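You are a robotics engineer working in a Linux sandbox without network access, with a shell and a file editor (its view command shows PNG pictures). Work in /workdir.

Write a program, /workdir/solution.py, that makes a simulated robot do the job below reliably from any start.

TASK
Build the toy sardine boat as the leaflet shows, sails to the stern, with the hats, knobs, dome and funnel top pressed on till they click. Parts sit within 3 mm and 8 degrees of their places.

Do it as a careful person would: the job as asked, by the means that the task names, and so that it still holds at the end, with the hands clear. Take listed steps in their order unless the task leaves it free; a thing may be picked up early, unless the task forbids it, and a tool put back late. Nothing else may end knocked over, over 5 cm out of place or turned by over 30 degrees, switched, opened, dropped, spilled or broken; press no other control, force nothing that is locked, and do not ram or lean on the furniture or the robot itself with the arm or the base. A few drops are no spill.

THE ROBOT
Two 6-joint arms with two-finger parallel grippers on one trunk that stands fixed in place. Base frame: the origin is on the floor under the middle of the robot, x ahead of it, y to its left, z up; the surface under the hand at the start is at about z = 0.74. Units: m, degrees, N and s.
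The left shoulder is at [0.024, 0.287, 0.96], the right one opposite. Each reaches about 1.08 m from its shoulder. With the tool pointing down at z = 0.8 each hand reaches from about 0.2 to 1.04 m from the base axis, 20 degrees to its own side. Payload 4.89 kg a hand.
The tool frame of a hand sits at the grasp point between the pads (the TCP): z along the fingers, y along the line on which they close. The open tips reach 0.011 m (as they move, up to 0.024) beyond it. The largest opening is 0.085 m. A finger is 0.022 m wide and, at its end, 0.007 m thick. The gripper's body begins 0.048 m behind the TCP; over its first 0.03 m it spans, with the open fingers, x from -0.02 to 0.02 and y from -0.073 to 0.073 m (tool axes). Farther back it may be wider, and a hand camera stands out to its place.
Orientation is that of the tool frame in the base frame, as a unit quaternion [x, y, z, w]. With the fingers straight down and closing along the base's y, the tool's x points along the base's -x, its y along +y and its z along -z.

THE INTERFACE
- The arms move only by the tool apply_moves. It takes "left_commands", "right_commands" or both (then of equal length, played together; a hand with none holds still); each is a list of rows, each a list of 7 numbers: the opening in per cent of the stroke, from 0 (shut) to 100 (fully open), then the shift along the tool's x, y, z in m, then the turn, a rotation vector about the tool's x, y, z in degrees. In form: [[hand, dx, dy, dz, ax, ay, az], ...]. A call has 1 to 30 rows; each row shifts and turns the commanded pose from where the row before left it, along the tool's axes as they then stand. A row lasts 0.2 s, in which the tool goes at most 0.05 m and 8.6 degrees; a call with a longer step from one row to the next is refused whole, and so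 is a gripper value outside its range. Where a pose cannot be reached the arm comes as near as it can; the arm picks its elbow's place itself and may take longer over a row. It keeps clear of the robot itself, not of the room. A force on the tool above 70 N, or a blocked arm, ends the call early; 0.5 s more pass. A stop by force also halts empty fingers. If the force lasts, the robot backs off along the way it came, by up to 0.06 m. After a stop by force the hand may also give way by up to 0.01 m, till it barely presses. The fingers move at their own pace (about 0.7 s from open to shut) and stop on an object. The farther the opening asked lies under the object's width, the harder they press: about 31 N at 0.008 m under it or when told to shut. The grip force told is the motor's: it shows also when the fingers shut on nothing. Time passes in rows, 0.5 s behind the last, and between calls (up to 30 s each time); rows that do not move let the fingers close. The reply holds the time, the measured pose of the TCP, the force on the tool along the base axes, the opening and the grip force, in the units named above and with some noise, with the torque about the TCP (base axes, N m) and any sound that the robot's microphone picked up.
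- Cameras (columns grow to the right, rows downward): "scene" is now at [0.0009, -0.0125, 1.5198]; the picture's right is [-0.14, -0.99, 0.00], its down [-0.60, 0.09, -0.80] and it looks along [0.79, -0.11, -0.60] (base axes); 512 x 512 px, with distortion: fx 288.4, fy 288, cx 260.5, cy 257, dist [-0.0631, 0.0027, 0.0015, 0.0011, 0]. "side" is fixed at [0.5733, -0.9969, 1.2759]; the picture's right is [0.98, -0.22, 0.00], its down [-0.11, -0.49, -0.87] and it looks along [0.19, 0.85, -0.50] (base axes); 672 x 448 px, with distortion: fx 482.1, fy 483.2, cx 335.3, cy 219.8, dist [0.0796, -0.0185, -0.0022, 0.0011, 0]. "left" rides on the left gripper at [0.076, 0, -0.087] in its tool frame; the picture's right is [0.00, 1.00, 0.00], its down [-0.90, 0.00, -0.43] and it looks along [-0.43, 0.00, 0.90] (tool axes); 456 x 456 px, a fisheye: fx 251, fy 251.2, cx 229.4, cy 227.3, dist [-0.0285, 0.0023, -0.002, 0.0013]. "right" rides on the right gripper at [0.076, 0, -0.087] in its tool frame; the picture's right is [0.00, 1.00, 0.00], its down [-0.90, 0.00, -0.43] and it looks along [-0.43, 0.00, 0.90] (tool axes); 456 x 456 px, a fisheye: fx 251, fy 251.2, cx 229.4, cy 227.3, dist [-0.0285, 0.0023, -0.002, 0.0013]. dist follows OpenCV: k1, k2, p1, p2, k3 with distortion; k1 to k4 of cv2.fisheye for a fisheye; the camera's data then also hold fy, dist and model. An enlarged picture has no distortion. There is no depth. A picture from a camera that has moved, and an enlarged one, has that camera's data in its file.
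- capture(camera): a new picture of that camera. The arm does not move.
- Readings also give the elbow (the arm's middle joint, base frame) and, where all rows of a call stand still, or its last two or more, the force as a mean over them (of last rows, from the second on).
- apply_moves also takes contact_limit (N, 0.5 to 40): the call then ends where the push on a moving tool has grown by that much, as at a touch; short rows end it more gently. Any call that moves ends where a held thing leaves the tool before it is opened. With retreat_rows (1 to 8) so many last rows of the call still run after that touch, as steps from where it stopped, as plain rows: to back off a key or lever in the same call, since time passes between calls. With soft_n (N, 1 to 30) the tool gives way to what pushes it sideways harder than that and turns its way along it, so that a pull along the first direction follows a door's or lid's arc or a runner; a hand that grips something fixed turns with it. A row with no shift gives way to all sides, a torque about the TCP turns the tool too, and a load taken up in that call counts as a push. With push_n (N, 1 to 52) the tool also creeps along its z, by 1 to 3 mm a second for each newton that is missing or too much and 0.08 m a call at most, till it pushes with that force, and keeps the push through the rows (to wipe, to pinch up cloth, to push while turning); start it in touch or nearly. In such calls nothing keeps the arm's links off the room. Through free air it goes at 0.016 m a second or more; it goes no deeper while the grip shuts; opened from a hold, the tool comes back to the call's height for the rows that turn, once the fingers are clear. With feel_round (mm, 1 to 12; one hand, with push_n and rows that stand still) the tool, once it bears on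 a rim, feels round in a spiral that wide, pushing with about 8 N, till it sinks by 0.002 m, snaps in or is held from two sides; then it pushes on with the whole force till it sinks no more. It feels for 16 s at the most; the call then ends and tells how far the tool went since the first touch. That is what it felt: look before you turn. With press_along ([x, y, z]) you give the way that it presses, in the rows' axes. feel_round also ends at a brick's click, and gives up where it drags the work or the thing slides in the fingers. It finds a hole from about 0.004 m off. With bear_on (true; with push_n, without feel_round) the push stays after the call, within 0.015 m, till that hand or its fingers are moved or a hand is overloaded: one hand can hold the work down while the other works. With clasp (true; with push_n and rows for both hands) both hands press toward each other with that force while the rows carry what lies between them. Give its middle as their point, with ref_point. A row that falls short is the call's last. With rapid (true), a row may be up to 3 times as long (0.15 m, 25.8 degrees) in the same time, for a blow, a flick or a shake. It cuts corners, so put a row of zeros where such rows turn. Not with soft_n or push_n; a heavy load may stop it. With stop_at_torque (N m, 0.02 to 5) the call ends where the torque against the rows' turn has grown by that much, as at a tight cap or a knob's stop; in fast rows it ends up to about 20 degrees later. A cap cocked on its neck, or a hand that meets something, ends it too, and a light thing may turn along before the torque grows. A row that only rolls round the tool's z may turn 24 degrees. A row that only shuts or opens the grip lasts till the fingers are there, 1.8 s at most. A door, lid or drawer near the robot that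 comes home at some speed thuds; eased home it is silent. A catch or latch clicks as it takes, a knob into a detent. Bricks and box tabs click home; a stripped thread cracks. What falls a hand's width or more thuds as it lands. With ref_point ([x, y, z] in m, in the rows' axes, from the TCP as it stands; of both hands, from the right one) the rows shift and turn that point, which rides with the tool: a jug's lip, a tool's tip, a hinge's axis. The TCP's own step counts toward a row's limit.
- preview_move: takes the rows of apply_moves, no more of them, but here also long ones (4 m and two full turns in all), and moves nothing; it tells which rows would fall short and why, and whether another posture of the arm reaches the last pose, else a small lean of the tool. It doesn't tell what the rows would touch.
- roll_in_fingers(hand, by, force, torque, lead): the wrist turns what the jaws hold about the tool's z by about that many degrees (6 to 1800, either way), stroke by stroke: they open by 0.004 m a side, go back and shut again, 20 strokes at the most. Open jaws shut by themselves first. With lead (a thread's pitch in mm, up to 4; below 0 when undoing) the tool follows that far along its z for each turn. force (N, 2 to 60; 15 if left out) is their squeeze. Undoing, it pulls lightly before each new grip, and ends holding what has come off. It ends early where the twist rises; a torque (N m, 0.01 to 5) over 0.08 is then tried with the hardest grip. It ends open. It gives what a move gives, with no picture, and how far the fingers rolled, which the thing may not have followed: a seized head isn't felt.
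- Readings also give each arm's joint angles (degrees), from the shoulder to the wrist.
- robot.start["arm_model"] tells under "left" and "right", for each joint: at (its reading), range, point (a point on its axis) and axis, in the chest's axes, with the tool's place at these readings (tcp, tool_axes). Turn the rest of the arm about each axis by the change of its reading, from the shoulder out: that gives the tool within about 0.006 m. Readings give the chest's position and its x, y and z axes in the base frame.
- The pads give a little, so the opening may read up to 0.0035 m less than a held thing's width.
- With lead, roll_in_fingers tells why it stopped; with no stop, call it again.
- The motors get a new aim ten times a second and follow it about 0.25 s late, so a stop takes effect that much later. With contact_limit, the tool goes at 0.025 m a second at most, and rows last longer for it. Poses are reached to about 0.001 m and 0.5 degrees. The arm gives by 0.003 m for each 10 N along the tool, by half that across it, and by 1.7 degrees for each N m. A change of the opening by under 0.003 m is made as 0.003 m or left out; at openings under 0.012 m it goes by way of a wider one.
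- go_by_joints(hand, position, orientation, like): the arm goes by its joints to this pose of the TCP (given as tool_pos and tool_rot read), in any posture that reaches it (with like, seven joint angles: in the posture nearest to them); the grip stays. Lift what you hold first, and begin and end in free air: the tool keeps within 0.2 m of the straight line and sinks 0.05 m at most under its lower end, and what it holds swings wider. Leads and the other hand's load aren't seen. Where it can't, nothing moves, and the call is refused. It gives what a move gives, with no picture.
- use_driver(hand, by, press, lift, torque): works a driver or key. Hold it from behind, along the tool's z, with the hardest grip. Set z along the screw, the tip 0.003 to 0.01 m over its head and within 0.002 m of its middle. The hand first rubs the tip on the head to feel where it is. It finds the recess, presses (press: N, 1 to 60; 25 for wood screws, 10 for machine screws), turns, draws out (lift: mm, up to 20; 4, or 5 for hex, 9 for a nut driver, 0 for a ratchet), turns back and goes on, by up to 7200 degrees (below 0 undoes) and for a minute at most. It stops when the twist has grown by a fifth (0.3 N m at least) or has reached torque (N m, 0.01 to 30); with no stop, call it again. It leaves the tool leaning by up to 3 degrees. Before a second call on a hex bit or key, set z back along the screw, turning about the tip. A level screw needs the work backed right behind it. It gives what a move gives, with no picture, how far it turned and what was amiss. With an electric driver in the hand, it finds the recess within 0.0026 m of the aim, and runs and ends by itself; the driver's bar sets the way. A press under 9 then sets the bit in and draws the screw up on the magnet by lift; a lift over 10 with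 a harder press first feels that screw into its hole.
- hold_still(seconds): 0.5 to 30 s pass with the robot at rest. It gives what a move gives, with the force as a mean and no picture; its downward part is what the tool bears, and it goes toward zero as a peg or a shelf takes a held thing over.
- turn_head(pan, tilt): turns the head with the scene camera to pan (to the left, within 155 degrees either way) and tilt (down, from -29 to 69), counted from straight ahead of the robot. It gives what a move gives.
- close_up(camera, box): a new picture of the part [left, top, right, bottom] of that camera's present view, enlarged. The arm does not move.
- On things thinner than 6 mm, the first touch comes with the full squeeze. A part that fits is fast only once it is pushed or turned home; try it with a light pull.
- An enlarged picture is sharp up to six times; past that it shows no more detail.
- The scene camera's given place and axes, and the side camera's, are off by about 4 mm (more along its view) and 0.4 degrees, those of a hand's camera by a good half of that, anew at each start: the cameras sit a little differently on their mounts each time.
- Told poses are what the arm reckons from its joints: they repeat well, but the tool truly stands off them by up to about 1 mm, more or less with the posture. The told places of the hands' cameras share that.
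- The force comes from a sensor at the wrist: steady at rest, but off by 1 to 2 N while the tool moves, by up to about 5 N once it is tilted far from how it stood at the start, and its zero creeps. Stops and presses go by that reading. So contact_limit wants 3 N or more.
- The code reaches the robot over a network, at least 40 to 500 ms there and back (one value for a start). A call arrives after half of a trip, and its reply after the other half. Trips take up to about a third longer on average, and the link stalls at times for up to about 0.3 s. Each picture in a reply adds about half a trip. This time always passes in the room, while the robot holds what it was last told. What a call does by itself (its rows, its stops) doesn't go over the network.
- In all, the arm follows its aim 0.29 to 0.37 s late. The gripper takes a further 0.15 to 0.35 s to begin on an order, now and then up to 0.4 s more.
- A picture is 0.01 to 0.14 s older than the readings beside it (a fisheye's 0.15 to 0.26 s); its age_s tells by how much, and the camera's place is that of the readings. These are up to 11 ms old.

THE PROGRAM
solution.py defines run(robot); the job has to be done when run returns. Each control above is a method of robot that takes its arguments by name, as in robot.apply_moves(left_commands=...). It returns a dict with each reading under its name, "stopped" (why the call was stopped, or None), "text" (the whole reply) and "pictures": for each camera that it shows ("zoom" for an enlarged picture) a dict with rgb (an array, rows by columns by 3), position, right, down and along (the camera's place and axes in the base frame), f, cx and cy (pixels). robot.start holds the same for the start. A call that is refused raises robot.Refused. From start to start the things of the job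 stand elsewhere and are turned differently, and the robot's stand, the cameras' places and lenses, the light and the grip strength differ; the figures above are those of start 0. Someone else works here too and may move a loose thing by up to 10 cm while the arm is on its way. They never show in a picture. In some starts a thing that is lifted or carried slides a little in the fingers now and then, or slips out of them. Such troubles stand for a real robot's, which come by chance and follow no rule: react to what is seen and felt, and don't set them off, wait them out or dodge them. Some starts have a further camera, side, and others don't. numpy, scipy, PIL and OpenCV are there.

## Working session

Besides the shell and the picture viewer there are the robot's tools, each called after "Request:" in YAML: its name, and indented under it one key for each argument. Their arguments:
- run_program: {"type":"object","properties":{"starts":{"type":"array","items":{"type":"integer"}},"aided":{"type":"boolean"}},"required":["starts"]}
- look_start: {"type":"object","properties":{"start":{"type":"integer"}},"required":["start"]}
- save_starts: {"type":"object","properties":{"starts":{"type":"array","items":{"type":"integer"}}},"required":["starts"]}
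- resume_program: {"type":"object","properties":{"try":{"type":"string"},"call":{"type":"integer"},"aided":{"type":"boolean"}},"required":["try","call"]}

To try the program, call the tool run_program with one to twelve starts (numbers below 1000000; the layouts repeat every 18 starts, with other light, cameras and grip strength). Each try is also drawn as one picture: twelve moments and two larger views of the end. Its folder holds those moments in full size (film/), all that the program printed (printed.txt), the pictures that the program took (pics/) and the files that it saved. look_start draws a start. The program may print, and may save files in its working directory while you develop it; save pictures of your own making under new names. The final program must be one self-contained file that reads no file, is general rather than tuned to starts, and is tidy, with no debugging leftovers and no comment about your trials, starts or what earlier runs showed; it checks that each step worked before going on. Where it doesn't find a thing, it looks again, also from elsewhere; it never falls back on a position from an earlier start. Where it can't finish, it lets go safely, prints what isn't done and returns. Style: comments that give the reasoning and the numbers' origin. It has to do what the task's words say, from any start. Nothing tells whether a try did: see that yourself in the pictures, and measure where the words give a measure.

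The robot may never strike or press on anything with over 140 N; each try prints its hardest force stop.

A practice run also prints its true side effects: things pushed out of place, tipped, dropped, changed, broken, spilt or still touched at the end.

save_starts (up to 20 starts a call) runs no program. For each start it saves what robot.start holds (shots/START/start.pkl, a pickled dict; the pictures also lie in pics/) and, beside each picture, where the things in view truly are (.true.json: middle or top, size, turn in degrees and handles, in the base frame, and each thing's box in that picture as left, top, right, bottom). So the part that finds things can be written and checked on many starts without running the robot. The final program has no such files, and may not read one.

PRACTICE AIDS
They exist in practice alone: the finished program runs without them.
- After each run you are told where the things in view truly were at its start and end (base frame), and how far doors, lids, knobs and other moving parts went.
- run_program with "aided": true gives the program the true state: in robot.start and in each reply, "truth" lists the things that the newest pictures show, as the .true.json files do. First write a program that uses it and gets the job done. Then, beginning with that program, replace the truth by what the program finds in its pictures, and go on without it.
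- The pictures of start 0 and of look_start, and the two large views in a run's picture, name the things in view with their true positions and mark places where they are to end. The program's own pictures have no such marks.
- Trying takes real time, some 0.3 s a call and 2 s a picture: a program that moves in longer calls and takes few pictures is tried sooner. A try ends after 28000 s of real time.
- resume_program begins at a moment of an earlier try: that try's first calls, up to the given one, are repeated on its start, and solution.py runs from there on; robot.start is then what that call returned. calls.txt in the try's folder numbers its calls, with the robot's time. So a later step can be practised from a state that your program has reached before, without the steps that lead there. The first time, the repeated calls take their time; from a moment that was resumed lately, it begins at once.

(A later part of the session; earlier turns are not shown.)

```bash
cd /workdir && cat src/j_job.py
```

```text
# ---------------------------------------------------------------------------
# Building the boat
# ---------------------------------------------------------------------------

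AWKWARD = 6.5  # above this cost, a transfer is worth splitting into two easy ones
PATIENCE = 10  # goes at one part before giving up; standing it up or gripping it anew takes one too


def standing(part, place):
    """A stand-in for the part as it will be at a place."""
    return stand_in(part, place.host.T @ place.seat)


def attempt(step, *arguments):
    """Do a step and tell whether it went through. Whatever stops it, the robot has to go on or let go."""
    try:
        step(*arguments)
    except Exception as trouble:
        print(f'Setback: {trouble}.')
        return False
    return True


class Job(Hands):
    def free_spots(self, part, things):
        """Up to five bare spots on the table for a part, the handiest first."""
        goal = part.seat() if part.place.host is self.hull else self.hull.T
        spots = np.stack(np.meshgrid(np.arange(0.5, 0.85, 0.02), np.arange(-0.7, 0.7, 0.02)), axis=-1).reshape(-1, 2)
        spots = spots[depth_in(self.top, spots) > 0.035]
        feet = np.vstack([apply(thing.T, thing.shape.edges[::4, :3])[:, :2] for thing in things])
        free = np.array([norm(feet - spot).min() for spot in spots]) - norm(part.shape.corners()[:, :2]).max()
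        # Room for the fingers counts most; then nearness to both shoulders and to the part's place.
        cost = -np.minimum(free, 0.05) * 10 + spots[:, 0] + 0.5 * np.abs(spots[:, 1] - goal[1, 3] / 2)
        chosen = []
        for spot in spots[free > 0.02][np.argsort(cost[free > 0.02])]:
            if len(chosen) < 5 and all(norm(spot - other) > 0.08 for other in chosen):
                chosen.append(spot)
        return chosen

    def stopovers(self, part, things):
        """Places where a part could stand and wait to be gripped anew."""
        if part.holder:
            return [Place(sail.holder, level(0, 0, PLATE, yaw), 20 * MM) for sail in self.sails for yaw in (0, 180)
                    if (sail is part or sail.placed) and sail.holder.T is not None]
        return [Place(BARE_TABLE, level(x, y, TABLE, yaw), 0)
                for x, y in self.free_spots(part, things) for yaw in range(0, part.period or 1, 30)]

    def relay(self, part, place, now, then, limit=np.inf):
        """The transfer to a stopover, among the things `now`, from which the part can go on among those `then`."""
        stops, now, then, best = self.stopovers(part, now), Relief(now), Relief(then), None
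        for stop in stops if within_reach(part, now) else ():
            first, transfer = direct(part, part.T, stop, now)
            onward = direct(part, stop.host.T @ stop.seat, place, then)[0] if first < limit else np.inf
            if onward < limit:
                best, limit = transfer, max(first, onward) - 0.5
                if limit < 3:
                    break
        return best

    def carry(self, part, transfer):
        self.pick(part, transfer)
        self.put(self.arms[transfer.side], transfer.place)

    def fetch(self, part, place, stand_ins):
        """Bring a part to where it can go on from among the stand-ins; first turn a sail away if that is in the way."""
        sails = [sail for sail in self.sails if sail is not part and sail.T is not None and sail in self.loose()]
        for sail, stop in [(None, None)] + [(sail, stop) for sail in sails for stop in self.stopovers(sail, [])]:
            aside = sail and not sail.astray and direct(sail, sail.T, stop, Relief(self.things(sail)))[1]
            now = [standing(sail, stop) if thing is sail else thing for thing in self.things(part)]
            transfer = (aside or not sail) and self.relay(part, place, now, [stand_ins.get(t, t) for t in now])
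            if transfer:
                if sail:
                    self.carry(sail, aside)
                return self.carry(part, transfer)

    def fetch_early(self):
        """Go through the build in thought, and fetch now what the growing boat would put out of reach."""
        aboard = {}
        for part in self.parts:
            place = part.place._replace(host=aboard.get(part.place.host, part.place.host))
            then = [aboard.get(thing, thing) for thing in self.things(part)]
            if not (part.placed or part.astray or part.T is None or direct(part, part.T, place, Relief(then))[1]
                    or self.relay(part, place, then, then)):
                self.fetch(part, place, aboard)
            aboard[part] = standing(part, place)

    def found_home(self, part):
        """Examine a part that went astray; tell whether it is on its seat after all, or could be pressed onto it."""
        arm = self.examine(part)
        off = part.T[:3, 3] - part.seat()[:3, 3]
        turned = (yaw_of(part.T) - yaw_of(part.seat()) + 8) % part.period > 16 if part.period else False
        arm.clicked = False
        return (norm(off[:2]) < 9 * MM and abs(off[2]) < min(part.place.depth, 8 * MM) and tilt_of(part.T) < 8
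                and not turned and self.make_sure(arm, part, raised(part.T, -off[2]), max(0.0, off[2])))

    def advance(self, part):
        """Take a part to its place, or a step toward that: onto its feet, or to a stopover."""
        if part.T is None:
            part.astray = True
            raise Setback(f'the {part.name} is not to be seen')
        if part.astray and self.found_home(part):
            return
        things = self.things(part)
        relief, transfer = Relief(things), None
        if not (part.askew() or tucked_under(part, self.hull)):
            cost, transfer = direct(part, part.T, part.place, relief)
            if cost > AWKWARD:
                transfer = self.relay(part, part.place, things, things, cost - 1) or transfer
        if transfer is None:
            # The lean of the hand may let a fallen sail into its socket only the wrong way round, for a start.
            backward = [part.place._replace(seat=part.place.seat @ level(0, 0, 0, 180))] * int(part.askew())
            sockets = [part.place, *self.stopovers(part, things), *backward] if part.holder else []
            for play in (PLAY, SNUG):
                ways = rightings(part, self.free_spots(part, things), sockets, things, self.hull, play)
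                transfer = transfer or first_free(part, ways, relief)[1]
        if transfer is None:
            self.make_way(part)
        else:
            self.carry(part, transfer)

    def make_way(self, part):
        """Slide the boat so that a hand can get at a part that has fallen on it or beside it."""
        ashore = self.things(part, self.hull, *self.aboard())
        _, way = next(tows(part, self.hull, self.aboard(), ashore, self.top), (None, None))
        if way is None:
            raise Setback(f'no grip takes the {part.name} on from where it is')
        before, part.astray = self.hull.T, True
        self.tow(way)
        self.overview()
        if on_deck(part):
            part.T = self.hull.T @ inverse(before) @ part.T
        self.fetch_early()

    def set_down(self, arm):
        """Put what is in a hand where it can be taken anew: upright if it can be, else as it hangs in the fingers."""
        part, things = arm.part, self.things(arm.part)
        spots, ways = self.free_spots(part, things), sorted(set_downs(part, arm.hold, arm.grip.width))
        askew = (place for _, pitch, _, tilt in ways for place in table_places(part, arm.hold, pitch, tilt, spots))
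        for place in itertools.chain(self.stopovers(part, things), askew):
            if self.approach(arm, place) is not None:
                return self.put(arm, place)
        raise Setback(f'there is no place to set the {part.name} down')

    def empty_hands(self):
        reading = self.robot.hold_still(seconds=1)  # jaws that have lost a part need this long to shut
        for arm in self.arms.values():
            arm.read(reading)
            arm.resync()
            part = arm.part
            if part and arm.opening < 2:
                part.T = arm.part = None
            elif part:
                arm.grip = arm.grip._replace(width=arm.opening, tilt=0)
                if not attempt(self.set_down, arm) and arm.part:
                    self.let_go(arm)
                part.astray = True

    def take_stock(self):
        self.empty_hands()
        if self.head_correction is None:
            self.calibrate()
        self.survey()
        if any(part.T is None for part in self.loose()):  # what is not known cannot be kept clear of
            self.survey()
        self.fetch_early()

    def build(self):
        """Fit the parts in the leaflet's order. After any setback, trust nothing and take stock again."""
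        goes, in_order = collections.Counter(), False
        while self.loose() and goes[self.loose()[0]] < PATIENCE:
            goes[self.loose()[0]] += 1
            in_order = (in_order or attempt(self.take_stock)) and attempt(self.advance, self.loose()[0])

    def stand_clear(self):
        self.empty_hands()
        self.park(*self.arms.values())


def run(robot):
    job = Job(robot)
    job.build()
    if not job.loose() and not attempt(job.inspect):
        job.build()
    if not any(attempt(job.stand_clear) for _ in range(3)):
        print('Not done: the hands could not be taken clear of the table.')
    if job.loose():
        print('Not done, these parts are not on the boat:', ', '.join(part.name for part in job.loose()))
    else:
        print('The boat is built.')
```

```bash
cd /workdir && cat src/f_plan.py
```

```text
# ---------------------------------------------------------------------------
# Planning grips and routes
# ---------------------------------------------------------------------------

RELEASE = 5  # mm by which the jaws are wider than a part when they leave it
HOVER = 10 * MM  # a part waits this far above its peg or socket while the camera checks the two
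PARKED = {side: aim(mirror * (0.42, 0.6, 1.0), 0) for side, mirror in MIRROR.items()}  # out of the head's view
PITCHES = (0, -15, 15, -25, 25, -35, 35, -45, 45, 55)
CRAMPED = {16: 0, 8: 0.3, 4: 1.2, 2: 4}  # the cost of each margin, in the units of a grip's cost
# The arm, its grip, its poses at both ends, the part's pose in the tool frame, how far the jaws turn it, its goal,
# and the slant (per unit of height) at which the hand comes to the part and leaves with it.
Transfer = collections.namedtuple('Transfer', 'side grip pick put hold twist place slant', defaults=(UP,))


def headroom(part, grip):
    """How far above its grip the hand looks at a part: the fingertips stay 15 mm over it."""
    return (grip.rise or part.shape.corners()[:, 2].max() - grip.low * MM) + 15 * MM


def gape(grip, twist):
    """The opening with which the jaws come to a part; about 0.6 mm more for each degree that it lies askew."""
    return min(STROKE, grip.width + grip.play + 0.6 * abs(twist))


def landing(place, grip):
    """The part's pose in its host's frame when it is let go; a tilted one stands on an edge."""
    return place.seat @ pose(grip.width / 2 * MM * abs(np.sin(np.radians(grip.tilt))) * UP, turn('x', grip.tilt))


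@functools.cache
def holds(shape, grip):
    """The tool's poses in a part's frame for this grip, by pitch, at which only the pads touch the part."""
    part = Thing('', shape, None)
    part.T = level(0.8, 0, TABLE + 0.1)
    own, (tips, rest) = Relief([part]), hand_points(round(grip.width + RELEASE))
    poses = {pitch: grip_pose(grip.heading, pitch, grip.width, grip.low, grip.offset) for pitch in PITCHES}
    return {pitch: G for pitch, G in poses.items()
            if own.clears(apply(part.T @ G, tips), 1, 0.5) and own.clears(apply(part.T @ G, rest), 1, 2)}


def cheapest_first(options, work_out, slack=0.0):
    """Yield (cost, result) in rising order, working out no more of the (least cost, option) pairs than needed."""
    found, order = [], itertools.count()
    for least, option in sorted(options, key=lambda item: item[0]) + [(np.inf, None)]:
        while found and found[0][0] <= least + slack:
            yield heapq.heappop(found)[::2]
        for extra, result in work_out(option) if least < np.inf else ():
            heapq.heappush(found, (least + extra, next(order), result))


def stances(relief, side, part, T, G, opening, lift, leeway=0):
    """Yield (cost, tool pose) for the ways to stand at G on a part at T, or on its like turned about its axis."""
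    def strain(q):
        # A stretched elbow, a flat wrist and a wound-up roll leave little scope for corrections.
        return np.exp((JOINT_LOW[2] - q[2]) / 8) + ((q[4] - 90) / 70) ** 4 + 0.6 * (q[5] / 168) ** 2

    def with_room(tool):
        margin = relief.room(side, tool, opening, leeway)
        return [(CRAMPED[margin], tool)] if margin else []

    tools = [T @ level(0, 0, 0, yaw) @ G for yaw in range(0, 360, part.period or 15)]
    angles = [joints(side, raised(tool, lift), leeway) for tool in tools]
    return cheapest_first([(strain(q), tool) for q, tool in zip(angles, tools) if q is not None], with_room)


def transfers(part, start, place, relief):
    """Yield (cost, transfer) for the ways to take a part from start to a place in one grip."""
    def with_arms(option):
        grip, G, twist = option
        begin, goal = start @ level(0, 0, 0, twist), place.host.T @ landing(place, grip)
        for side in MIRROR:
            pick = next(stances(relief, side, part, begin, G, gape(grip, twist), headroom(part, grip)), None)
            put = pick and next(stances(relief, side, part, goal, G, grip.width + RELEASE, place.depth + HOVER), None)
            if put:
                yield pick[0] + put[0], Transfer(side, grip, pick[1], put[1], inverse(G), twist, place)

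    def effort(pitch, G):
        # A camera that looks straight down a mast cannot tell where its foot is.
        slant = np.degrees(np.arccos(unit((G @ MOUNT)[:3, 3])[2]))
        return abs(pitch) / 18 + max(0, pitch - 30) / 20 + (max(0, 25 - slant) / 5 if part.holder else 0)

    # A box that no grip reaches squarely is gripped askew; the jaws turn it as they shut.
    twists = (0, -15, 15) if part.period == 180 and not place.depth else (0,)
    return cheapest_first([(grip.cost + effort(pitch, G) + abs(twist) / 3, (grip, G, twist))
                           for grip in part.grips for pitch, G in holds(part.shape, grip).items() for twist in twists],
                          with_arms, slack=0.5)


def within_reach(part, relief):
    """Whether any grip takes the part where it stands."""
    return any(any(transfers(part, part.T, Place(BARE_TABLE, part.T @ level(0, 0, 0, yaw), 0), relief))
               for yaw in ((0, -15, 15) if part.period == 180 else (0,)))


def blend(side, A, B):
    """The joint angles on the way from A to B when all joints turn evenly, about 12 mm or 2.5 degrees apart."""
    a, b = joints(side, A, np.inf), joints(side, B, np.inf)
    return np.linspace(a, b, int(max(norm(B[:3, 3] - A[:3, 3]) / 0.012, np.abs(b - a).max() / 2.5)) + 2)


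def route(relief, side, A, B, opening, part=None, hold=None):
    """The corner poses of a short free way from A to B, or None. The way straight up from both is taken as free.

    The hand may carry a part, at the pose `hold` in the tool frame.
    """
    load = [apply(hold, part.shape.edges[::5, :3])] if part else []
    points = np.vstack([P[::2] for P in hand_points(round(opening))] + load)

    def free(P, Q, margin):
        angles = blend(side, P, Q)
        for i in np.argsort(np.arange(len(angles)) % 4, kind='stable'):
            T, arm = posture(side, angles[i])
            if not (relief.clears(apply(T, points), margin) and relief.clears(arm, max(margin, 8))):
                return False
        return True

    def exits(T, margin):
        """Ways out: up as far as needed or as the arm can, then maybe up and back toward the shoulder."""
        back = unit((ARM_BASE * MIRROR[side] - T[:3, 3]) * (1, 1, 0))
        ways = []
        for height in (0, 0.01, 0.02, 0.04, 0.06, 0.09, 0.12, 0.16, 0.2, 0.25, 0.3):
            top = raised(T, height)
            if height and joints(side, top, 3) is None:
                break
            for away, up in ((0, 0), (0.06, 0.04), (0.12, 0.1), (0.2, 0.05)):
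                out = shifted(top, away * back + up * UP)
                if joints(side, out, 3) is not None and free(top, out, margin):
                    ways.append((height + 1.5 * away + up, top, out))
        return ways

    for margin in (16, 8, 4, 2):
        pairs = itertools.product(exits(A, margin), exits(B, margin))
        for a, b in sorted(pairs, key=lambda pair: pair[0][0] + pair[1][0]):
            if free(a[2], b[2], margin):
                return [a[1], a[2], b[2], b[1], B]
    return None


def first_free(part, ways, relief):
    """The first of the (cost, transfer) pairs for which both routes are free; (inf, None) if there is none."""
    for cost, way in itertools.islice(ways, 8):
        above, over = shifted(way.pick, headroom(part, way.grip) * way.slant), raised(way.put, way.place.depth + HOVER)
        if (route(relief, way.side, above, over, way.grip.width, part, way.hold)
                and route(relief, way.side, PARKED[way.side], above, gape(way.grip, way.twist))):
            return cost, way
    return np.inf, None


def direct(part, start, place, relief):
    return first_free(part, transfers(part, start, place, relief), relief)


# ---------------------------------------------------------------------------
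# Planning to stand a fallen part up
# ---------------------------------------------------------------------------

LEANS = (-68, 49)  # the pitches between which the gripper's body and the camera keep off the table


def overleaning(pitch):
    """The cost of the last few degrees of LEANS, at which the hand all but touches the table."""
    return max(0, -60 - pitch, pitch - 45) / 2


def pinches(part):
    """The (cost, point, axis, width) for the lines along which the pads can close on a part; points in its frame."""
    size, (x, y, z) = np.ptp(part.shape.corners(), axis=0) / MM, part.T[:3, :3].T
    if part.period == 180:
        return [((abs(u) + abs(w)) / 15, np.roll((0, u), i).tolist() + [size[2] / 2 + w], axis, size[i])
                for i, axis in enumerate((x, y))
                for u in np.array([-1, 0, 1]) * (size[1 - i] / 2 - 8) for w in {0, size[2] / 2 - 4, 4 - size[2] / 2}]
    first = unit(np.cross(z, UP)) if abs(z[2]) < 0.999 else x  # the level one of the lines across a round section
    across = [np.cos(a) * first + np.sin(a) * np.cross(z, first) for a in np.radians(range(0, 180, 15))]
    if part.holder:
        foot = [(0, (0, 0, 12), x, 16), (0, (0, 0, 12), y, 6)]
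        return foot + [(0, (0, 0, size[2] - 10), axis, 10) for axis in across]
    lines = [(2, (0, 0, size[2] / 2), z, size[2])]  # end to end, which serves only to fetch it nearer
    for piece in (corners / MM for corners, _, _ in part.shape.solids):
        radius = norm(piece[:, :2]).max()
        widest = piece[norm(piece[:, :2]) > radius - 0.1, 2]
        waist, play = (widest.max() + widest.min()) / 2, max(0, np.ptp(widest) / 2 - 3)
        lines += [(abs(w) / 15 + (size[0] / 2 - radius) / 3, (0, 0, waist + w), axis, 2 * radius)
                  for axis in across for w in {0, play, -play} if radius > 5]
    return lines


def fallen_holds(part, play, neighbours=()):
    """Yield (grip, tool pose) for the ways to take a part as it lies."""
    own, top = Relief([part, *neighbours]), part.corners()[:, 2].max()
    for (cost, point, axis, width), sign in itertools.product(pinches(part), (1, -1)):
        if abs(axis[2]) > 0.75:
            continue
        x, point = unit(np.cross(UP, sign * axis)), np.array(point)
        upon = pose(apply(part.T, point * MM), np.column_stack([x, sign * axis, np.cross(x, sign * axis)]))
        grip = Grip(0, 0, width, point[2], rise=top - upon[2, 3] + 7 * MM, play=play)
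        tips, rest = hand_points(round(gape(grip, 0)))
        for pitch in (*np.arange(-67.5, 46, 7.5), LEANS[1]):
            # The line may lie anywhere across the 22 mm of the pads, 3 or 7 mm in from their tips,
            # or, on a thin part, just 3.5 mm above their lowest corner.
            corner = turn('y', pitch)[::2, 2] * 3.5 - (11 * np.sign(pitch), 0)
            leaning = upon @ pose(R=turn('y', -pitch))
            for aside, depth in (*itertools.product((-7, -3.5, 0, 3.5, 7), (3, 7)), corner):
                tool = leaning @ pose(np.array([aside, 0, depth - tip_reach(width)]) * MM)
                if own.clears(apply(tool, tips), 1, 0.5) and own.clears(apply(tool, rest), 1, 2):
                    awkward = (abs(aside) + 7 - depth) / 10 + 3 * abs(axis[2]) + overleaning(pitch)
                    yield grip._replace(cost=cost + awkward), tool


def square_on(hold):
    """The tool's pitch at which a part that is held so would be upright."""
    return np.degrees(np.arctan2(-hold[0, 2], -hold[2, 2]))


def set_downs(part, hold, width):
    """Yield (cost, pitch, drop, tilt) for the ways to set a held part down on the table, standing if it can."""
    P = part.shape.corners()
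    # A part falls back onto its base while its middle is inside the base's edge.
    topple = np.degrees(np.arctan2(np.ptp(P[:, :2], axis=0).min(), 0.9 * np.ptp(P[:, 2])))
    tilts = (90,) if part.holder else (*range(0, int(topple), 5), 90, 180)
    ways = [(square_on(hold) - np.sign(square_on(hold)) * tilt, tilt) for tilt in tilts]
    for pitch, tilt in [(0, 90)] if abs(hold[1, 2]) > 0.9 else ways:  # held by its ends, it can only be laid down
        if LEANS[0] <= pitch <= LEANS[1]:
            tool = aim((0, 0, 0), 0, pitch)
            lowest = apply(tool, np.array(finger_solids(width)[0]) * MM)[:, 2].min() - 1.5 * MM
            drop = max(0, apply(tool @ hold, P)[:, 2].min() - lowest)
            if drop < 10 * MM:
                risk = 10 + tilt / 9 if tilt >= 90 else tilt / 10 + max(0, tilt + 15 - topple) / 2
                yield drop / (3 * MM) + risk + overleaning(pitch), pitch, drop, tilt


def table_places(part, hold, pitch, tilt, spots):
    """The places on the table for a part held so. One left lying has its top toward the robot, handy to grip."""
    for (x, y), heading in itertools.product(spots, (0, 30, -30, 60, -60, 90, -90, 120, -120, 150, -150)):
        T = aim((0, 0, 0), heading, pitch) @ hold
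        if tilt != 90 or T[0, 2] < -0.8:
            yield Place(BARE_TABLE, shifted(T, (x, y, TABLE) - footing(apply(T, part.shape.corners()))), 0)


def tucked_under(part, hull, shift=0):
    """Whether the deck's edge overhangs the part (shifted so), which then cannot be lifted straight up."""
    P = apply(inverse(hull.T), part.corners() + shift)
    return np.any((depth_in(HULL.solids[0][0][:, :2], P) > -1 * MM) & (P[:, 2] < -8 * MM))


def rightings(part, spots, sockets, things, hull, play):
    """Yield (cost, transfer) for the ways to take a fallen part to a socket (the best first), or else to a spot."""
    relief, close, tucked = Relief(things), Relief(things, flared=hull), tucked_under(part, hull)

    def room(side, tool, lift, opening):
        return joints(side, raised(tool, lift)) is not None and relief.room(side, tool, opening)

    def way_in(side, grip, tool):
        """The margin and the slant for coming straight down, or else along the fingers, in under the deck's edge."""
        lift, opening, slant = headroom(part, grip), gape(grip, 0), tool[:3, 2] / tool[2, 2]
        margin = not tucked and room(side, tool, lift, opening)
        if margin or not close.room(side, tool, opening) or tucked_under(part, hull, lift * slant):
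            return margin, UP
        margins = [close.room(side, shifted(tool, k * lift * slant), opening) for k in (0, 0.33, 0.67)]
        return min(2, room(side, shifted(tool, lift * slant), 0, opening), *margins), slant

    def onward(option):
        way, places, drop = option
        for place in places:
            put = raised(place.host.T @ place.seat, drop) @ inverse(way.hold)
            margin = room(way.side, put, place.depth + HOVER, way.grip.width + RELEASE)
            if margin:
                return [(CRAMPED[margin], way._replace(put=put, place=place))]
        return []

    options = []
    for (grip, tool), side in itertools.product(fallen_holds(part, play), MIRROR):
        margin, slant = way_in(side, grip, tool)
        if margin:
            way = Transfer(side, grip, tool, None, inverse(tool) @ part.T, 0, None, slant)
            least = grip.cost + CRAMPED[margin]
            if -58 < square_on(way.hold) < 50:  # else the camera does not see the mast's foot
                options += [(least + abs(square_on(way.hold)) / 30 + rank, (way, [socket], 0))
                            for rank, socket in enumerate(sockets)]
            options += [(least + cost, (way, table_places(part, way.hold, pitch, tilt, spots), drop))
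                        for cost, pitch, drop, tilt in set_downs(part, way.hold, grip.width)]
    yield from cheapest_first(options, onward, slack=0.5)


# ---------------------------------------------------------------------------
# Planning to slide the boat, when it keeps the hands from a fallen part
# ---------------------------------------------------------------------------

Tow = collections.namedtuple('Tow', 'side handle grip tool shift')


def stand_in(thing, T):
    """A copy of the thing at another pose, to plan with."""
    double = copy.copy(thing)
    double.T = T
    return double


def on_deck(part):
    return part.corners()[:, 2].min() > DECK - 5 * MM


def towed(hull, handle, shift):
    """The changes of the hull's pose, stage by stage, as a part on it draws it along. It swings behind a round one."""
    changes, step = [np.eye(4)], shift / 20
    for _ in range(20):
        point = apply(changes[-1], handle.T[:3, 3])
        lever = (point - apply(changes[-1], hull.T[:3, 3])) * (1, 1, 0)
        swing = np.cross(lever, step) / (lever @ lever + 0.1 ** 2)  # its weight bears some 0.1 m from its middle
        changes.append(nudged(changes[-1], np.r_[step, swing * (not handle.period)], point))
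    return changes


def tows(part, hull, aboard, ashore, top):
    """Yield (cost, tow) for the ways to slide the boat, clear of the things ashore, so that a hand gets at the part."""
    boat, shore, outline = [hull, *aboard], Relief(ashore), apply(hull.T, HULL.solids[0][0])
    rim = apply(hull.T, HULL.edges[HULL.edges[:, 2] == 0, :3]) + (TABLE - DECK) * UP
    surface = np.vstack([rim, *(thing.corners() for thing in aboard)])
    holds_on_part = list(fallen_holds(part, SNUG, boat if on_deck(part) else ashore))
    holds_on_part = holds_on_part[::len(holds_on_part) // 500 + 1]

    def overlap(change):
        """How far the deck's outline takes in the part; 0 once it is 4 mm clear."""
        return max(0, depth_in(apply(change, outline)[:, :2], part.corners()).max() + 4 * MM)

    @functools.cache
    def handholds(handle):
        relief = Relief([thing for thing in (part, *boat, *ashore) if thing is not handle])
        return [(side, grip, tool) for grip in handle.grips if not grip.tilt
                for G, side in itertools.product(holds(handle.shape, grip).values(), MIRROR)
                for _, tool in itertools.islice(stances(relief, side, handle, handle.T, G, gape(grip, 0),
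                                                        headroom(handle, grip)), 2)
                if relief.room(side, tool, grip.width + RELEASE)]

    def work_out(option):
        handle, shift, changes = option
        change, ride = changes[-1], changes[-1] if on_deck(part) else np.eye(4)
        if not (all(shore.clears(apply(stage, surface), 4, -1) for stage in changes[2:])
                and (on_deck(part) or max(map(overlap, changes)) < overlap(changes[0]) + 1 * MM and not overlap(change))
                and depth_in(top, apply(change, rim)).min() > 0 and handholds(handle)):
            return []
        things = ashore + [stand_in(thing, change @ thing.T) for thing in boat if thing is not handle]
        relief = Relief(things + [stand_in(part, ride @ part.T)])
        ways = (Tow(side, handle, grip, tool, shift) for side, grip, tool in handholds(handle)
                if joints(side, shifted(tool, shift + headroom(handle, grip) * UP)) is not None
                and relief.room(side, shifted(tool, shift), gape(grip, 0)))
        way, relief = next(ways, None), Relief(things + [stand_in(handle, change @ handle.T)])
        margin = way and max((relief.room(side, ride @ tool, gape(grip, 0))
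                              for (grip, tool), side in itertools.product(holds_on_part, MIRROR)
                              if joints(side, raised(ride @ tool, headroom(part, grip))) is not None), default=0)
        return [(CRAMPED[margin], way)] if margin else []

    # Never away from the robot, nor turned by much: the places on the boat have to stay within reach.
    handles = [thing for thing in aboard if not (thing.holder or thing.clicks)] + mast_sockets(hull)
    shifts = [turn('z', angle) @ (length, 0, 0) for length in (0.025, 0.045, 0.08, 0.12) for angle in range(90, 271, 30)]
    options = [(handle, shift, towed(hull, handle, shift)) for handle in handles for shift in shifts]
    return cheapest_first([(norm(shift) / 0.03 + abs(yaw_of(changes[-1])) / 10, (handle, shift, changes))
                           for handle, shift, changes in options if abs(yaw_of(changes[-1])) < 20], work_out, slack=1)
```

```bash
cd /workdir && cat src/i_hands.py
```

```text
# ---------------------------------------------------------------------------
# Handling a part
# ---------------------------------------------------------------------------

FLAT = (5, 5, 0.7, 0.05, 0.05, 5)  # the doubt about a thing that rests on a level surface: mm, then degrees
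SNAP = 2 * MM  # how far a cap sinks as it clicks
HEAVY = 3.0  # N; no part weighs over 1 N, so a hand that bears this much has lifted the boat along with it


class Hands(Bench):
    def visibility(self, arm, thing, T, above=0.0):
        """The share of a thing, up from a height, that other things would leave in view from a tool pose."""
        counts = [np.sum(edges_seen(arm.view(things, T), thing, thing.T)[0][:, 2] >= above)
                  for things in (self.things(), [])]
        return counts[0] / max(counts[1], 30)

    def pictures_of(self, arm, thing, margin=8 * MM):
        """A close-up of a thing, after one of its top if it is tall."""
        P = thing.corners()
        views = [P[P[:, 2] > P[:, 2].max() - 0.03], P] if np.ptp(P[:, 2]) > 0.1 else [P]
        return [arm.look((P[:, None] + CUBE[::2] * margin).reshape(-1, 3), self.things()) for P in views]

    def lose(self, part):
        part.misses.append(part.T[:3, 3])
        part.astray = True
        raise Setback(f'the {part.name} is not where it was seen')

    def sight(self, arm, part):
        """Measure a loose part from close by."""
        spread, turns = FLAT, (-4, 0, 4) if part.period else (0,)
        if part.holder and part.holder.T is not None and norm(gap(part.holder.T, part.T)[:3] - PLATE * UP) < 0.015:
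            # A mast leans in its holder, and from above that looks much like a shift: the holder fixes its foot.
            T, support = locate(self.pictures_of(arm, part.holder), part.holder, FLAT, 8 * MM, turns)
            spread, turns = (4, 4, 0.7, 2, 2, 4), (0,)
            if support > SEEN:
                part.holder.T, spread = T, (0.3, 0.3, 0.3, 1.2, 1.2, 3)
                part.T = T @ level(0, 0, PLATE, 180 * round(yaw_of(inverse(T) @ part.T) / 180))
        T, support = locate(self.pictures_of(arm, part), part, spread, 8 * MM, turns)
        if support < (SEEN if part.astray else SURE):  # one that is astray has just been examined
            self.lose(part)
        part.T = T

    def viewpoints(self, arm, part):
        """Rate and give three tool poses for seeing a part: close, unhindered and up to a radian apart."""
        middle, relief, options = middle_of(part.corners()), Relief(self.things()), []
        for heading, pitch in itertools.product(range(-150, 151, 30), (-25, 0, 20, 40)):
            # The camera's axis crosses the tool's 72 mm beyond the TCP.
            tools = [aim(middle, heading, pitch) @ pose(-(part.shape.size() / 2 + back) * UP)
                     for back in (0.06, 0.12, 0.2)]
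            for T in itertools.islice((T for T in tools if relief.room(arm.side, T, arm.opening) >= 8), 1):
                sight = (T @ MOUNT)[:3, 3] - middle
                options.append((min(0.8, self.visibility(arm, part, T)) / norm(sight), unit(sight), T))
        chosen = []
        for _ in range(min(3, len(options))):
            rated = [(worth * min([1] + [norm(sight - view[1]) for view in chosen]), sight, T)
                     for worth, sight, T in options]
            chosen.append(max(rated, key=lambda view: view[0]))
        return sum(view[0] for view in chosen), arm, [view[2] for view in chosen]

    def examine(self, part):
        """Look at a part that went astray from several sides, to tell how it lies; give the arm that looked."""
        _, arm, views = max((self.viewpoints(arm, part) for arm in self.arms.values()), key=lambda rated: rated[0])
        if len(views) < 2:
            self.lose(part)
        reach, pictures = 0.025 + part.shape.size() / 5, []  # the survey may have it on the wrong level
        for T in views:
            self.travel(arm, T)
            pictures += self.pictures_of(arm, part, 0.7 * reach)[-1:]
        T, supports = how_it_lies(pictures, part, reach, [p for p in self.parts if p in self.things(part)])
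        if sorted(supports)[-2] < SURE:
            self.lose(part)
        part.T = T
        drops = np.array([TABLE] + [floor.z for floor in self.floors()]) - part.corners()[:, 2].min()
        if np.abs(drops).min() < 2.5 * MM:
            part.T = raised(part.T, drops[np.abs(drops).argmin()])
        return arm

    def close_on(self, arm, part, above, tool):
        """Feel the way from `above` to a grip's pose and shut the jaws; give the force reading in free air."""
        arm.go(straight(arm.aimed, above, 0.02))
        zero = arm.force
        arm.follow(straight(above, tool, 4 * MM) + [tool], contact_limit=4)
        if arm.T[2, 3] > tool[2, 3] + 2 * MM:
            arm.go(straight(arm.aimed, above, 0.01))
            raise Setback(f'the fingers met something beside the {part.name}')
        arm.resync()
        arm.set_jaws(0)
        return zero

    def tow(self, way):
        """Hold the boat by a part on it and draw it over the table, gently: it slides at about 3 N."""
        arm, lift = self.arms[way.side], headroom(way.handle, way.grip)
        arm.jaws = gape(way.grip, 0)
        self.travel(arm, raised(way.tool, lift))
        self.close_on(arm, way.handle, arm.aimed, way.tool)
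        start, goal = arm.T, shifted(arm.aimed, way.shift)
        try:
            arm.follow(straight(arm.aimed, goal, 4 * MM) + [goal] * 2, contact_limit=10)
        finally:
            self.set_hull(towed(self.hull, way.handle, gap(start, arm.T)[:3])[-1] @ self.hull.T)
            arm.ease_off()
            arm.set_jaws(gape(way.grip, 0))
        arm.go(straight(arm.aimed, raised(arm.aimed, lift), 0.01))

    def pick(self, part, transfer):
        arm, grip, slant = self.arms[transfer.side], transfer.grip, transfer.slant
        twist, lift = level(0, 0, 0, transfer.twist), headroom(part, grip)
        part.T = transfer.pick @ transfer.hold @ inverse(twist)
        arm.jaws = gape(grip, transfer.twist)
        hovers = [shifted(transfer.pick, lift * slant + 0.02 * k * UP) for k in range(6)]
        hovers = [T for T in hovers if joints(arm.side, T, 3) is not None]
        self.travel(arm, max(hovers, key=lambda T: min(0.8, self.visibility(arm, part, T))))
        self.sight(arm, part)
        part.astray = True  # till it has been set down as planned
        tool = part.T @ twist @ inverse(transfer.hold)
        zero = self.close_on(arm, part, shifted(tool, lift * slant - 8 * MM * UP * (slant is UP)), tool)
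        part.T = part.T @ twist
        arm.part, arm.grip, arm.hold = part, grip, inverse(arm.T) @ part.T
        arm.hold[1, 3] -= apply(arm.hold, (0, 0, grip.low * MM))[1]  # the jaws centre it
        if not -3 < arm.opening - grip.width < 2:
            self.release(arm, slant)
            raise Setback(f'the jaws did not close on the {part.name}')
        lifted = raised((upright(part.T) if tilt_of(part.T) < 5 else part.T) @ inverse(arm.hold), 1 * MM)
        clear = raised(lifted, 0.03 if part.holder else 0.01) if slant is UP else shifted(lifted, lift * slant)
        gripped = arm.aimed
        arm.go(straight(gripped, lifted, 2 * MM) + straight(lifted, clear, 6 * MM))
        if zero[2] - arm.force[2] > HEAVY:
            arm.follow(straight(arm.aimed, gripped, 2 * MM) + [gripped])
            self.release(arm, slant)
            raise Setback(f'the {part.name} is caught on something')

    def release(self, arm, slant=UP):
        part, arm.part = arm.part, None
        arm.set_jaws(max(arm.opening, arm.grip.width) + RELEASE)
        arm.resync()
        arm.go(straight(arm.aimed, shifted(arm.aimed, (headroom(part, arm.grip) - 5 * MM) * slant), 0.01))

    def check_hold(self, arm, pictures):
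        """Measure how the part sits in the fingers; tell whether it was seen there."""
        part, axes = arm.part, arm.T[:3, :3]
        part.T = arm.T @ arm.hold
        centre = apply(part.T, (0, 0, (arm.grip.low + 3) * MM))
        # The part's size in the picture tells its distance less well than the arm knows it from the grip.
        along = unit(centre - pictures[0].T[:3, 3])
        slanted = np.column_stack([np.cross(axes[:, 1], along), axes[:, 1], along])
        if part.holder:  # the round mast may roll between the pads
            own = np.column_stack([np.cross(axes[:, 1], part.T[:3, 2]), axes[:, 1], part.T[:3, 2]])
            T, support = best_fit(refine(pictures, part, part.T, (1.5, 0.3, 0.1, 1, 2, 6), (slanted, own), centre,
                                         4 * MM, part.T @ level(0, 0, 0, roll)) for roll in range(-15, 16, 3))
        else:
            T, support = refine(pictures, part, part.T, (1.5, 0.3, 0.1, 0.4, 1, 0.5), (slanted, axes), centre)
        if support < CLEAR:
            # It may have slid between the pads, or swung about the line on which they close.
            swung = [nudged(T, np.r_[0, 0, 0, np.radians(a) * axes[:, 1]], centre) for a in range(-30, 31, 3)]
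            for begin in search(pictures[-1 if part.holder else 0], part, swung, 0.01, 1 * MM, axes.T[::2]):
                slid, better = refine(pictures, part, begin, (3, 0.3, 3, 0.6, 4, 1), axes, centre, 2 * MM)
                if better > support + 0.15:  # the looser fit alone gains up to 0.1
                    T, support = slid, better
        if support > SEEN:
            part.T, arm.hold = T, inverse(arm.T) @ T
        return support > SEEN

    def line_up(self, arm, place):
        """Look at the part in the hand and at its host in the same pictures, so that their errors cancel.

        Gives the host's pose as they show it.
        """
        part, host, things = arm.part, place.host, self.things()
        mouth = apply(host.T @ place.seat, CUBE * (0.015, 0.015, -min(0.02, place.depth)) + place.depth * UP)
        P = part.corners()
        pictures = [arm.look(np.vstack([mouth, P[P[:, 2] < part.T[2, 3] + 0.06]]), things)]
        if part.holder:
            pictures.append(arm.look(P, things))
        elif host is self.hull:
            pictures.append(arm.look(apply(host.T, np.r_[place.seat[:2, 3], 0] + CUBE * (0.1, 0.06, 0.02)), things))
        elif host in self.sails:
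            pictures.append(arm.look(host.corners(), things))
        seen = self.check_hold(arm, pictures)
        if host is BARE_TABLE:
            return host.T
        if not seen:
            raise Setback(f'the {part.name} is not seen in the fingers')
        for picture in pictures:
            picture.screens = arm.screens(things)
        if host is self.hull:
            return self.sight_hull(pictures, (2, 2, 0.7, 0.25, 0.25, 0.6), 10 * MM)
        lean = 1.5 if host in self.sails else 0.7
        T, support = locate(pictures, host, (1.5, 1.5, 0.6, lean, lean, 3), 5 * MM)
        if support < SEEN:
            if host in self.parts:
                host.placed, host.astray = False, True
            raise Setback(f'the {host.name} is not where it was')
        host.T = T
        return T

    def approach(self, arm, place):
        """The tool's pose over a place, with the part as it is held and turned as suits the arm best; or None."""
        part, relief, G = arm.part, Relief(self.things(arm.part)), inverse(arm.hold)
        # The hold is never quite the planned one, so the limits are eased: the part may
        # be let go 1.5 mm high, or up to 11 mm high if that is only to set it down.
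        for drop in (1.5 * MM,) if place.depth else (1.5 * MM, 5 * MM, 11 * MM):
            goal, lift = raised(place.host.T @ landing(place, arm.grip), drop), place.depth + HOVER - 1.5 * MM
            for _, tool in stances(relief, arm.side, part, goal, G, arm.grip.width + RELEASE - 2, lift, leeway=3):
                if route(relief, arm.side, arm.aimed, raised(tool, lift), arm.opening, part, arm.hold):
                    return raised(tool, lift)
        return None

    def vantage(self, arm, host, over):
        """The pose `over`, or one beside it if a cap held there would hide the top of its host."""
        if host in self.parts:
            relief, aside = Relief(self.things(arm.part)), np.cross(over[:3, 1], UP)
            for T in (over, shifted(over, 0.02 * aside), shifted(over, -0.02 * aside)):
                arm.part.T = T @ arm.hold
                if (self.visibility(arm, host, T, host.shape.corners()[:, 2].max() - 0.025) > 0.3
                        and relief.room(arm.side, T, arm.opening, 3)):
                    return T
        return over

    def bring(self, arm, place):
        """Carry the part over its place and line it up; give the tool's pose for letting go, and the seat's."""
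        for _ in range(3):
            over = self.approach(arm, place)
            if over is None:
                break
            self.travel(arm, self.vantage(arm, place.host, over))
            spot = landing(place, arm.grip)
            spot = spot @ level(0, 0, 0, yaw_of(inverse(place.host.T @ spot) @ over @ arm.hold))
            planned = place.host.T @ spot @ inverse(arm.hold)
            host = self.line_up(arm, place)
            goal = host @ spot @ inverse(arm.hold)
            # A small correction leaves the planned margins as they are; a large one has to be planned anew.
            change = gap(planned, goal)
            if norm(change[:3]) < 6 * MM and norm(change[3:]) < np.radians(4):
                return goal, host @ place.seat
        raise Setback(f'the {arm.part.name}, as it is held, cannot be brought to its place')

    def lower(self, arm, goal, depth, home):
        """Slide the part down its pegs or into its socket, to the tool pose `goal` or until it catches for good.

        Gives the height at which it stopped, and the force reading in free air.
        """
        arm.settle(raised(goal, depth + 3 * MM if depth else arm.T[2, 3] - goal[2, 3]))
        zero = arm.force

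        def height():
            return arm.T[2, 3] - goal[2, 3]

        for _ in range(3):
            # Slowly through the mouth, where it may catch, and faster from there on.
            slow = np.arange(height() - 1 * MM, max(-1 * MM, depth - 4 * MM), -1.25 * MM)
            fast = np.arange(min(depth - 4 * MM, height() - 1 * MM), -1 * MM, -3 * MM)
            arm.follow([raised(arm.aimed, h - height()) for h in (*slow, *fast, -1 * MM, -1 * MM)], contact_limit=5)
            caught = height()
            if caught < home or not depth:
                break
            # Pegs and sockets are chamfered: leant on lightly, a part that has caught shows the way in.
            arm.press(zero, (5, 7, 8, 8), 2 * MM)
            if height() > caught - 1 * MM:
                break
        return height(), zero

    def put(self, arm, place):
        part = arm.part
        snaps = part.clicks and place is part.place
        # This far down, a part cannot miss any more: a cap is pressed the rest of the way, another part drops.
        engaged = min(place.depth - 3 * MM, 8 * MM)
        # The hull slides at 3 N, so a part that misses is lifted and tried 1.5 mm aside, never rubbed about.
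        for miss in [np.zeros(3)] * 2 + [turn('z', angle) @ (1.5 * MM, 0, 0) for angle in (0, 180, 60, 240, 120, 300)]:
            goal, seat = self.bring(arm, place)
            arm.clicked = False
            height, zero = self.lower(arm, shifted(goal, miss), place.depth, engaged if snaps else 2.5 * MM)
            if height < engaged or not place.depth:
                break
            arm.go(straight(arm.aimed, raised(arm.aimed, place.depth + HOVER - height), 5 * MM))
        else:
            raise Setback(f'the {part.name} does not go on')
        if snaps:
            arm.press(zero, (9, 13, 17, 21, 25), height + 1 * MM)
        if place.host.shape is HOLDER:
            other = next(sail for sail in self.sails if sail.holder is place.host)
            part.holder, other.holder = other.holder, part.holder
        self.release(arm)
        if place is not part.place:
            part.T = place.host.T @ place.seat
            part.astray = part.askew()
        elif not self.make_sure(arm, part, seat, height):
            raise Setback(f'the {part.name} is not home')

    def make_sure(self, arm, part, seat, proud):
        """See to it that a part, which may still stand `proud` of its seat, is home; tell whether it is."""
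        home = self.click_home(arm, part, seat) if part.clicks else self.push_home(arm, part, seat, proud)
        if home:
            part.T, part.placed, part.astray = part.seat(), True, False
        return home

    def push_home(self, arm, part, seat, proud):
        for presses_left in (2, 1, 0):
            part.T, fits = raised(seat, proud), []
            pictures = self.pictures_of(arm, part)
            for height in (0, proud) if proud > 2 * MM else (0,):
                part.T = raised(seat, height)
                fits.append(locate(pictures, part, (0.7, 0.7, 2, 2, 2, 3), 4 * MM))
            T, support = best_fit(fits)
            proud = max(0.0, T[2, 3] - seat[2, 3])
            part.T = raised(seat, proud)
            # One view tells the height to about 1 mm and the tilt to about 1.5 degrees.
            if support > SEEN and proud < 2.5 * MM and tilt_of(T) < 5:
                return True
            if support < LIKELY or not presses_left:
                return False
            self.press_on_top(arm, part, (6, 9))

    def click_home(self, arm, part, seat):
        """Press a cap till it clicks. It jams if it is pressed off its middle, so up to three spots are tried."""
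        part.T, down = raised(seat, SNAP), False
        for behind in (1, -1, 3):
            if arm.clicked:
                break
            # A masthead has up to 7 mm of play, so the cap is sought anew each time.
            T, support = locate(self.pictures_of(arm, part, 12 * MM), part, (3, 3, 0.5, 1.5, 1.5, 3), 8 * MM)
            if support < LIKELY:
                return False
            part.T = level(*T[:2, 3], seat[2, 3] + SNAP)
            down |= abs(self.press_on_top(arm, part, (12, 19, 26, 33, 40, 45, 48), behind) - SNAP) < 2.5 * MM
        if down and not arm.clicked:
            print(f'No click was heard from the {part.name}, but it is down and gives no further.')
        return arm.clicked or down

    def press_on_top(self, arm, part, forces, behind=1):
        """Press a part down with the shut fingertips, and tell how far below its supposed top they came to rest.

        Held between the pads, it would slide at 13 to 21 N. A leaning hand presses with the pads'
        slightly rounded corner, which is set `behind` the part's axis (mm).
        """
        top, relief = part.shape.corners()[:, 2].max() / MM, Relief(self.things(part))
        ways = cheapest_first([(abs(pitch) / 10, grip_pose(heading, pitch, 0, top, behind=behind if pitch else None))
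                               for pitch in PITCHES for heading in ((0, 90) if part.period else (0,))],
                              lambda G: itertools.islice(stances(relief, arm.side, part, part.T, G, 12, 0.015), 1))
        _, tool = next(ways, (None, None))
        if tool is None:
            raise Setback(f'the top of the {part.name} is out of reach')
        arm.jaws = 0
        self.travel(arm, raised(tool, 0.015))
        arm.settle(raised(tool, 9 * MM))
        zero = arm.force
        arm.follow(straight(arm.aimed, raised(arm.aimed, -12 * MM), 1.5 * MM), contact_limit=4)
        arm.press(zero, forces, 8 * MM)
        sunk = tool[2, 3] - arm.T[2, 3]
        arm.go(straight(arm.aimed, raised(tool, 0.015), 5 * MM))
        if relief.room(arm.side, arm.aimed, 30, 3):
            arm.set_jaws(30)  # so that the camera sees the part again
        return sunk

    def let_go(self, arm):
        """Lower the hand just where it is till it touches down, and open it."""
        bottom = raised(arm.aimed, TABLE - 10 * MM - arm.part.corners()[:, 2].min())
        if not arm.follow(straight(arm.aimed, bottom, 4 * MM) + [bottom], contact_limit=4):
            raise Setback(f'there is nothing under the {arm.part.name} to set it on')
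        self.release(arm)
```

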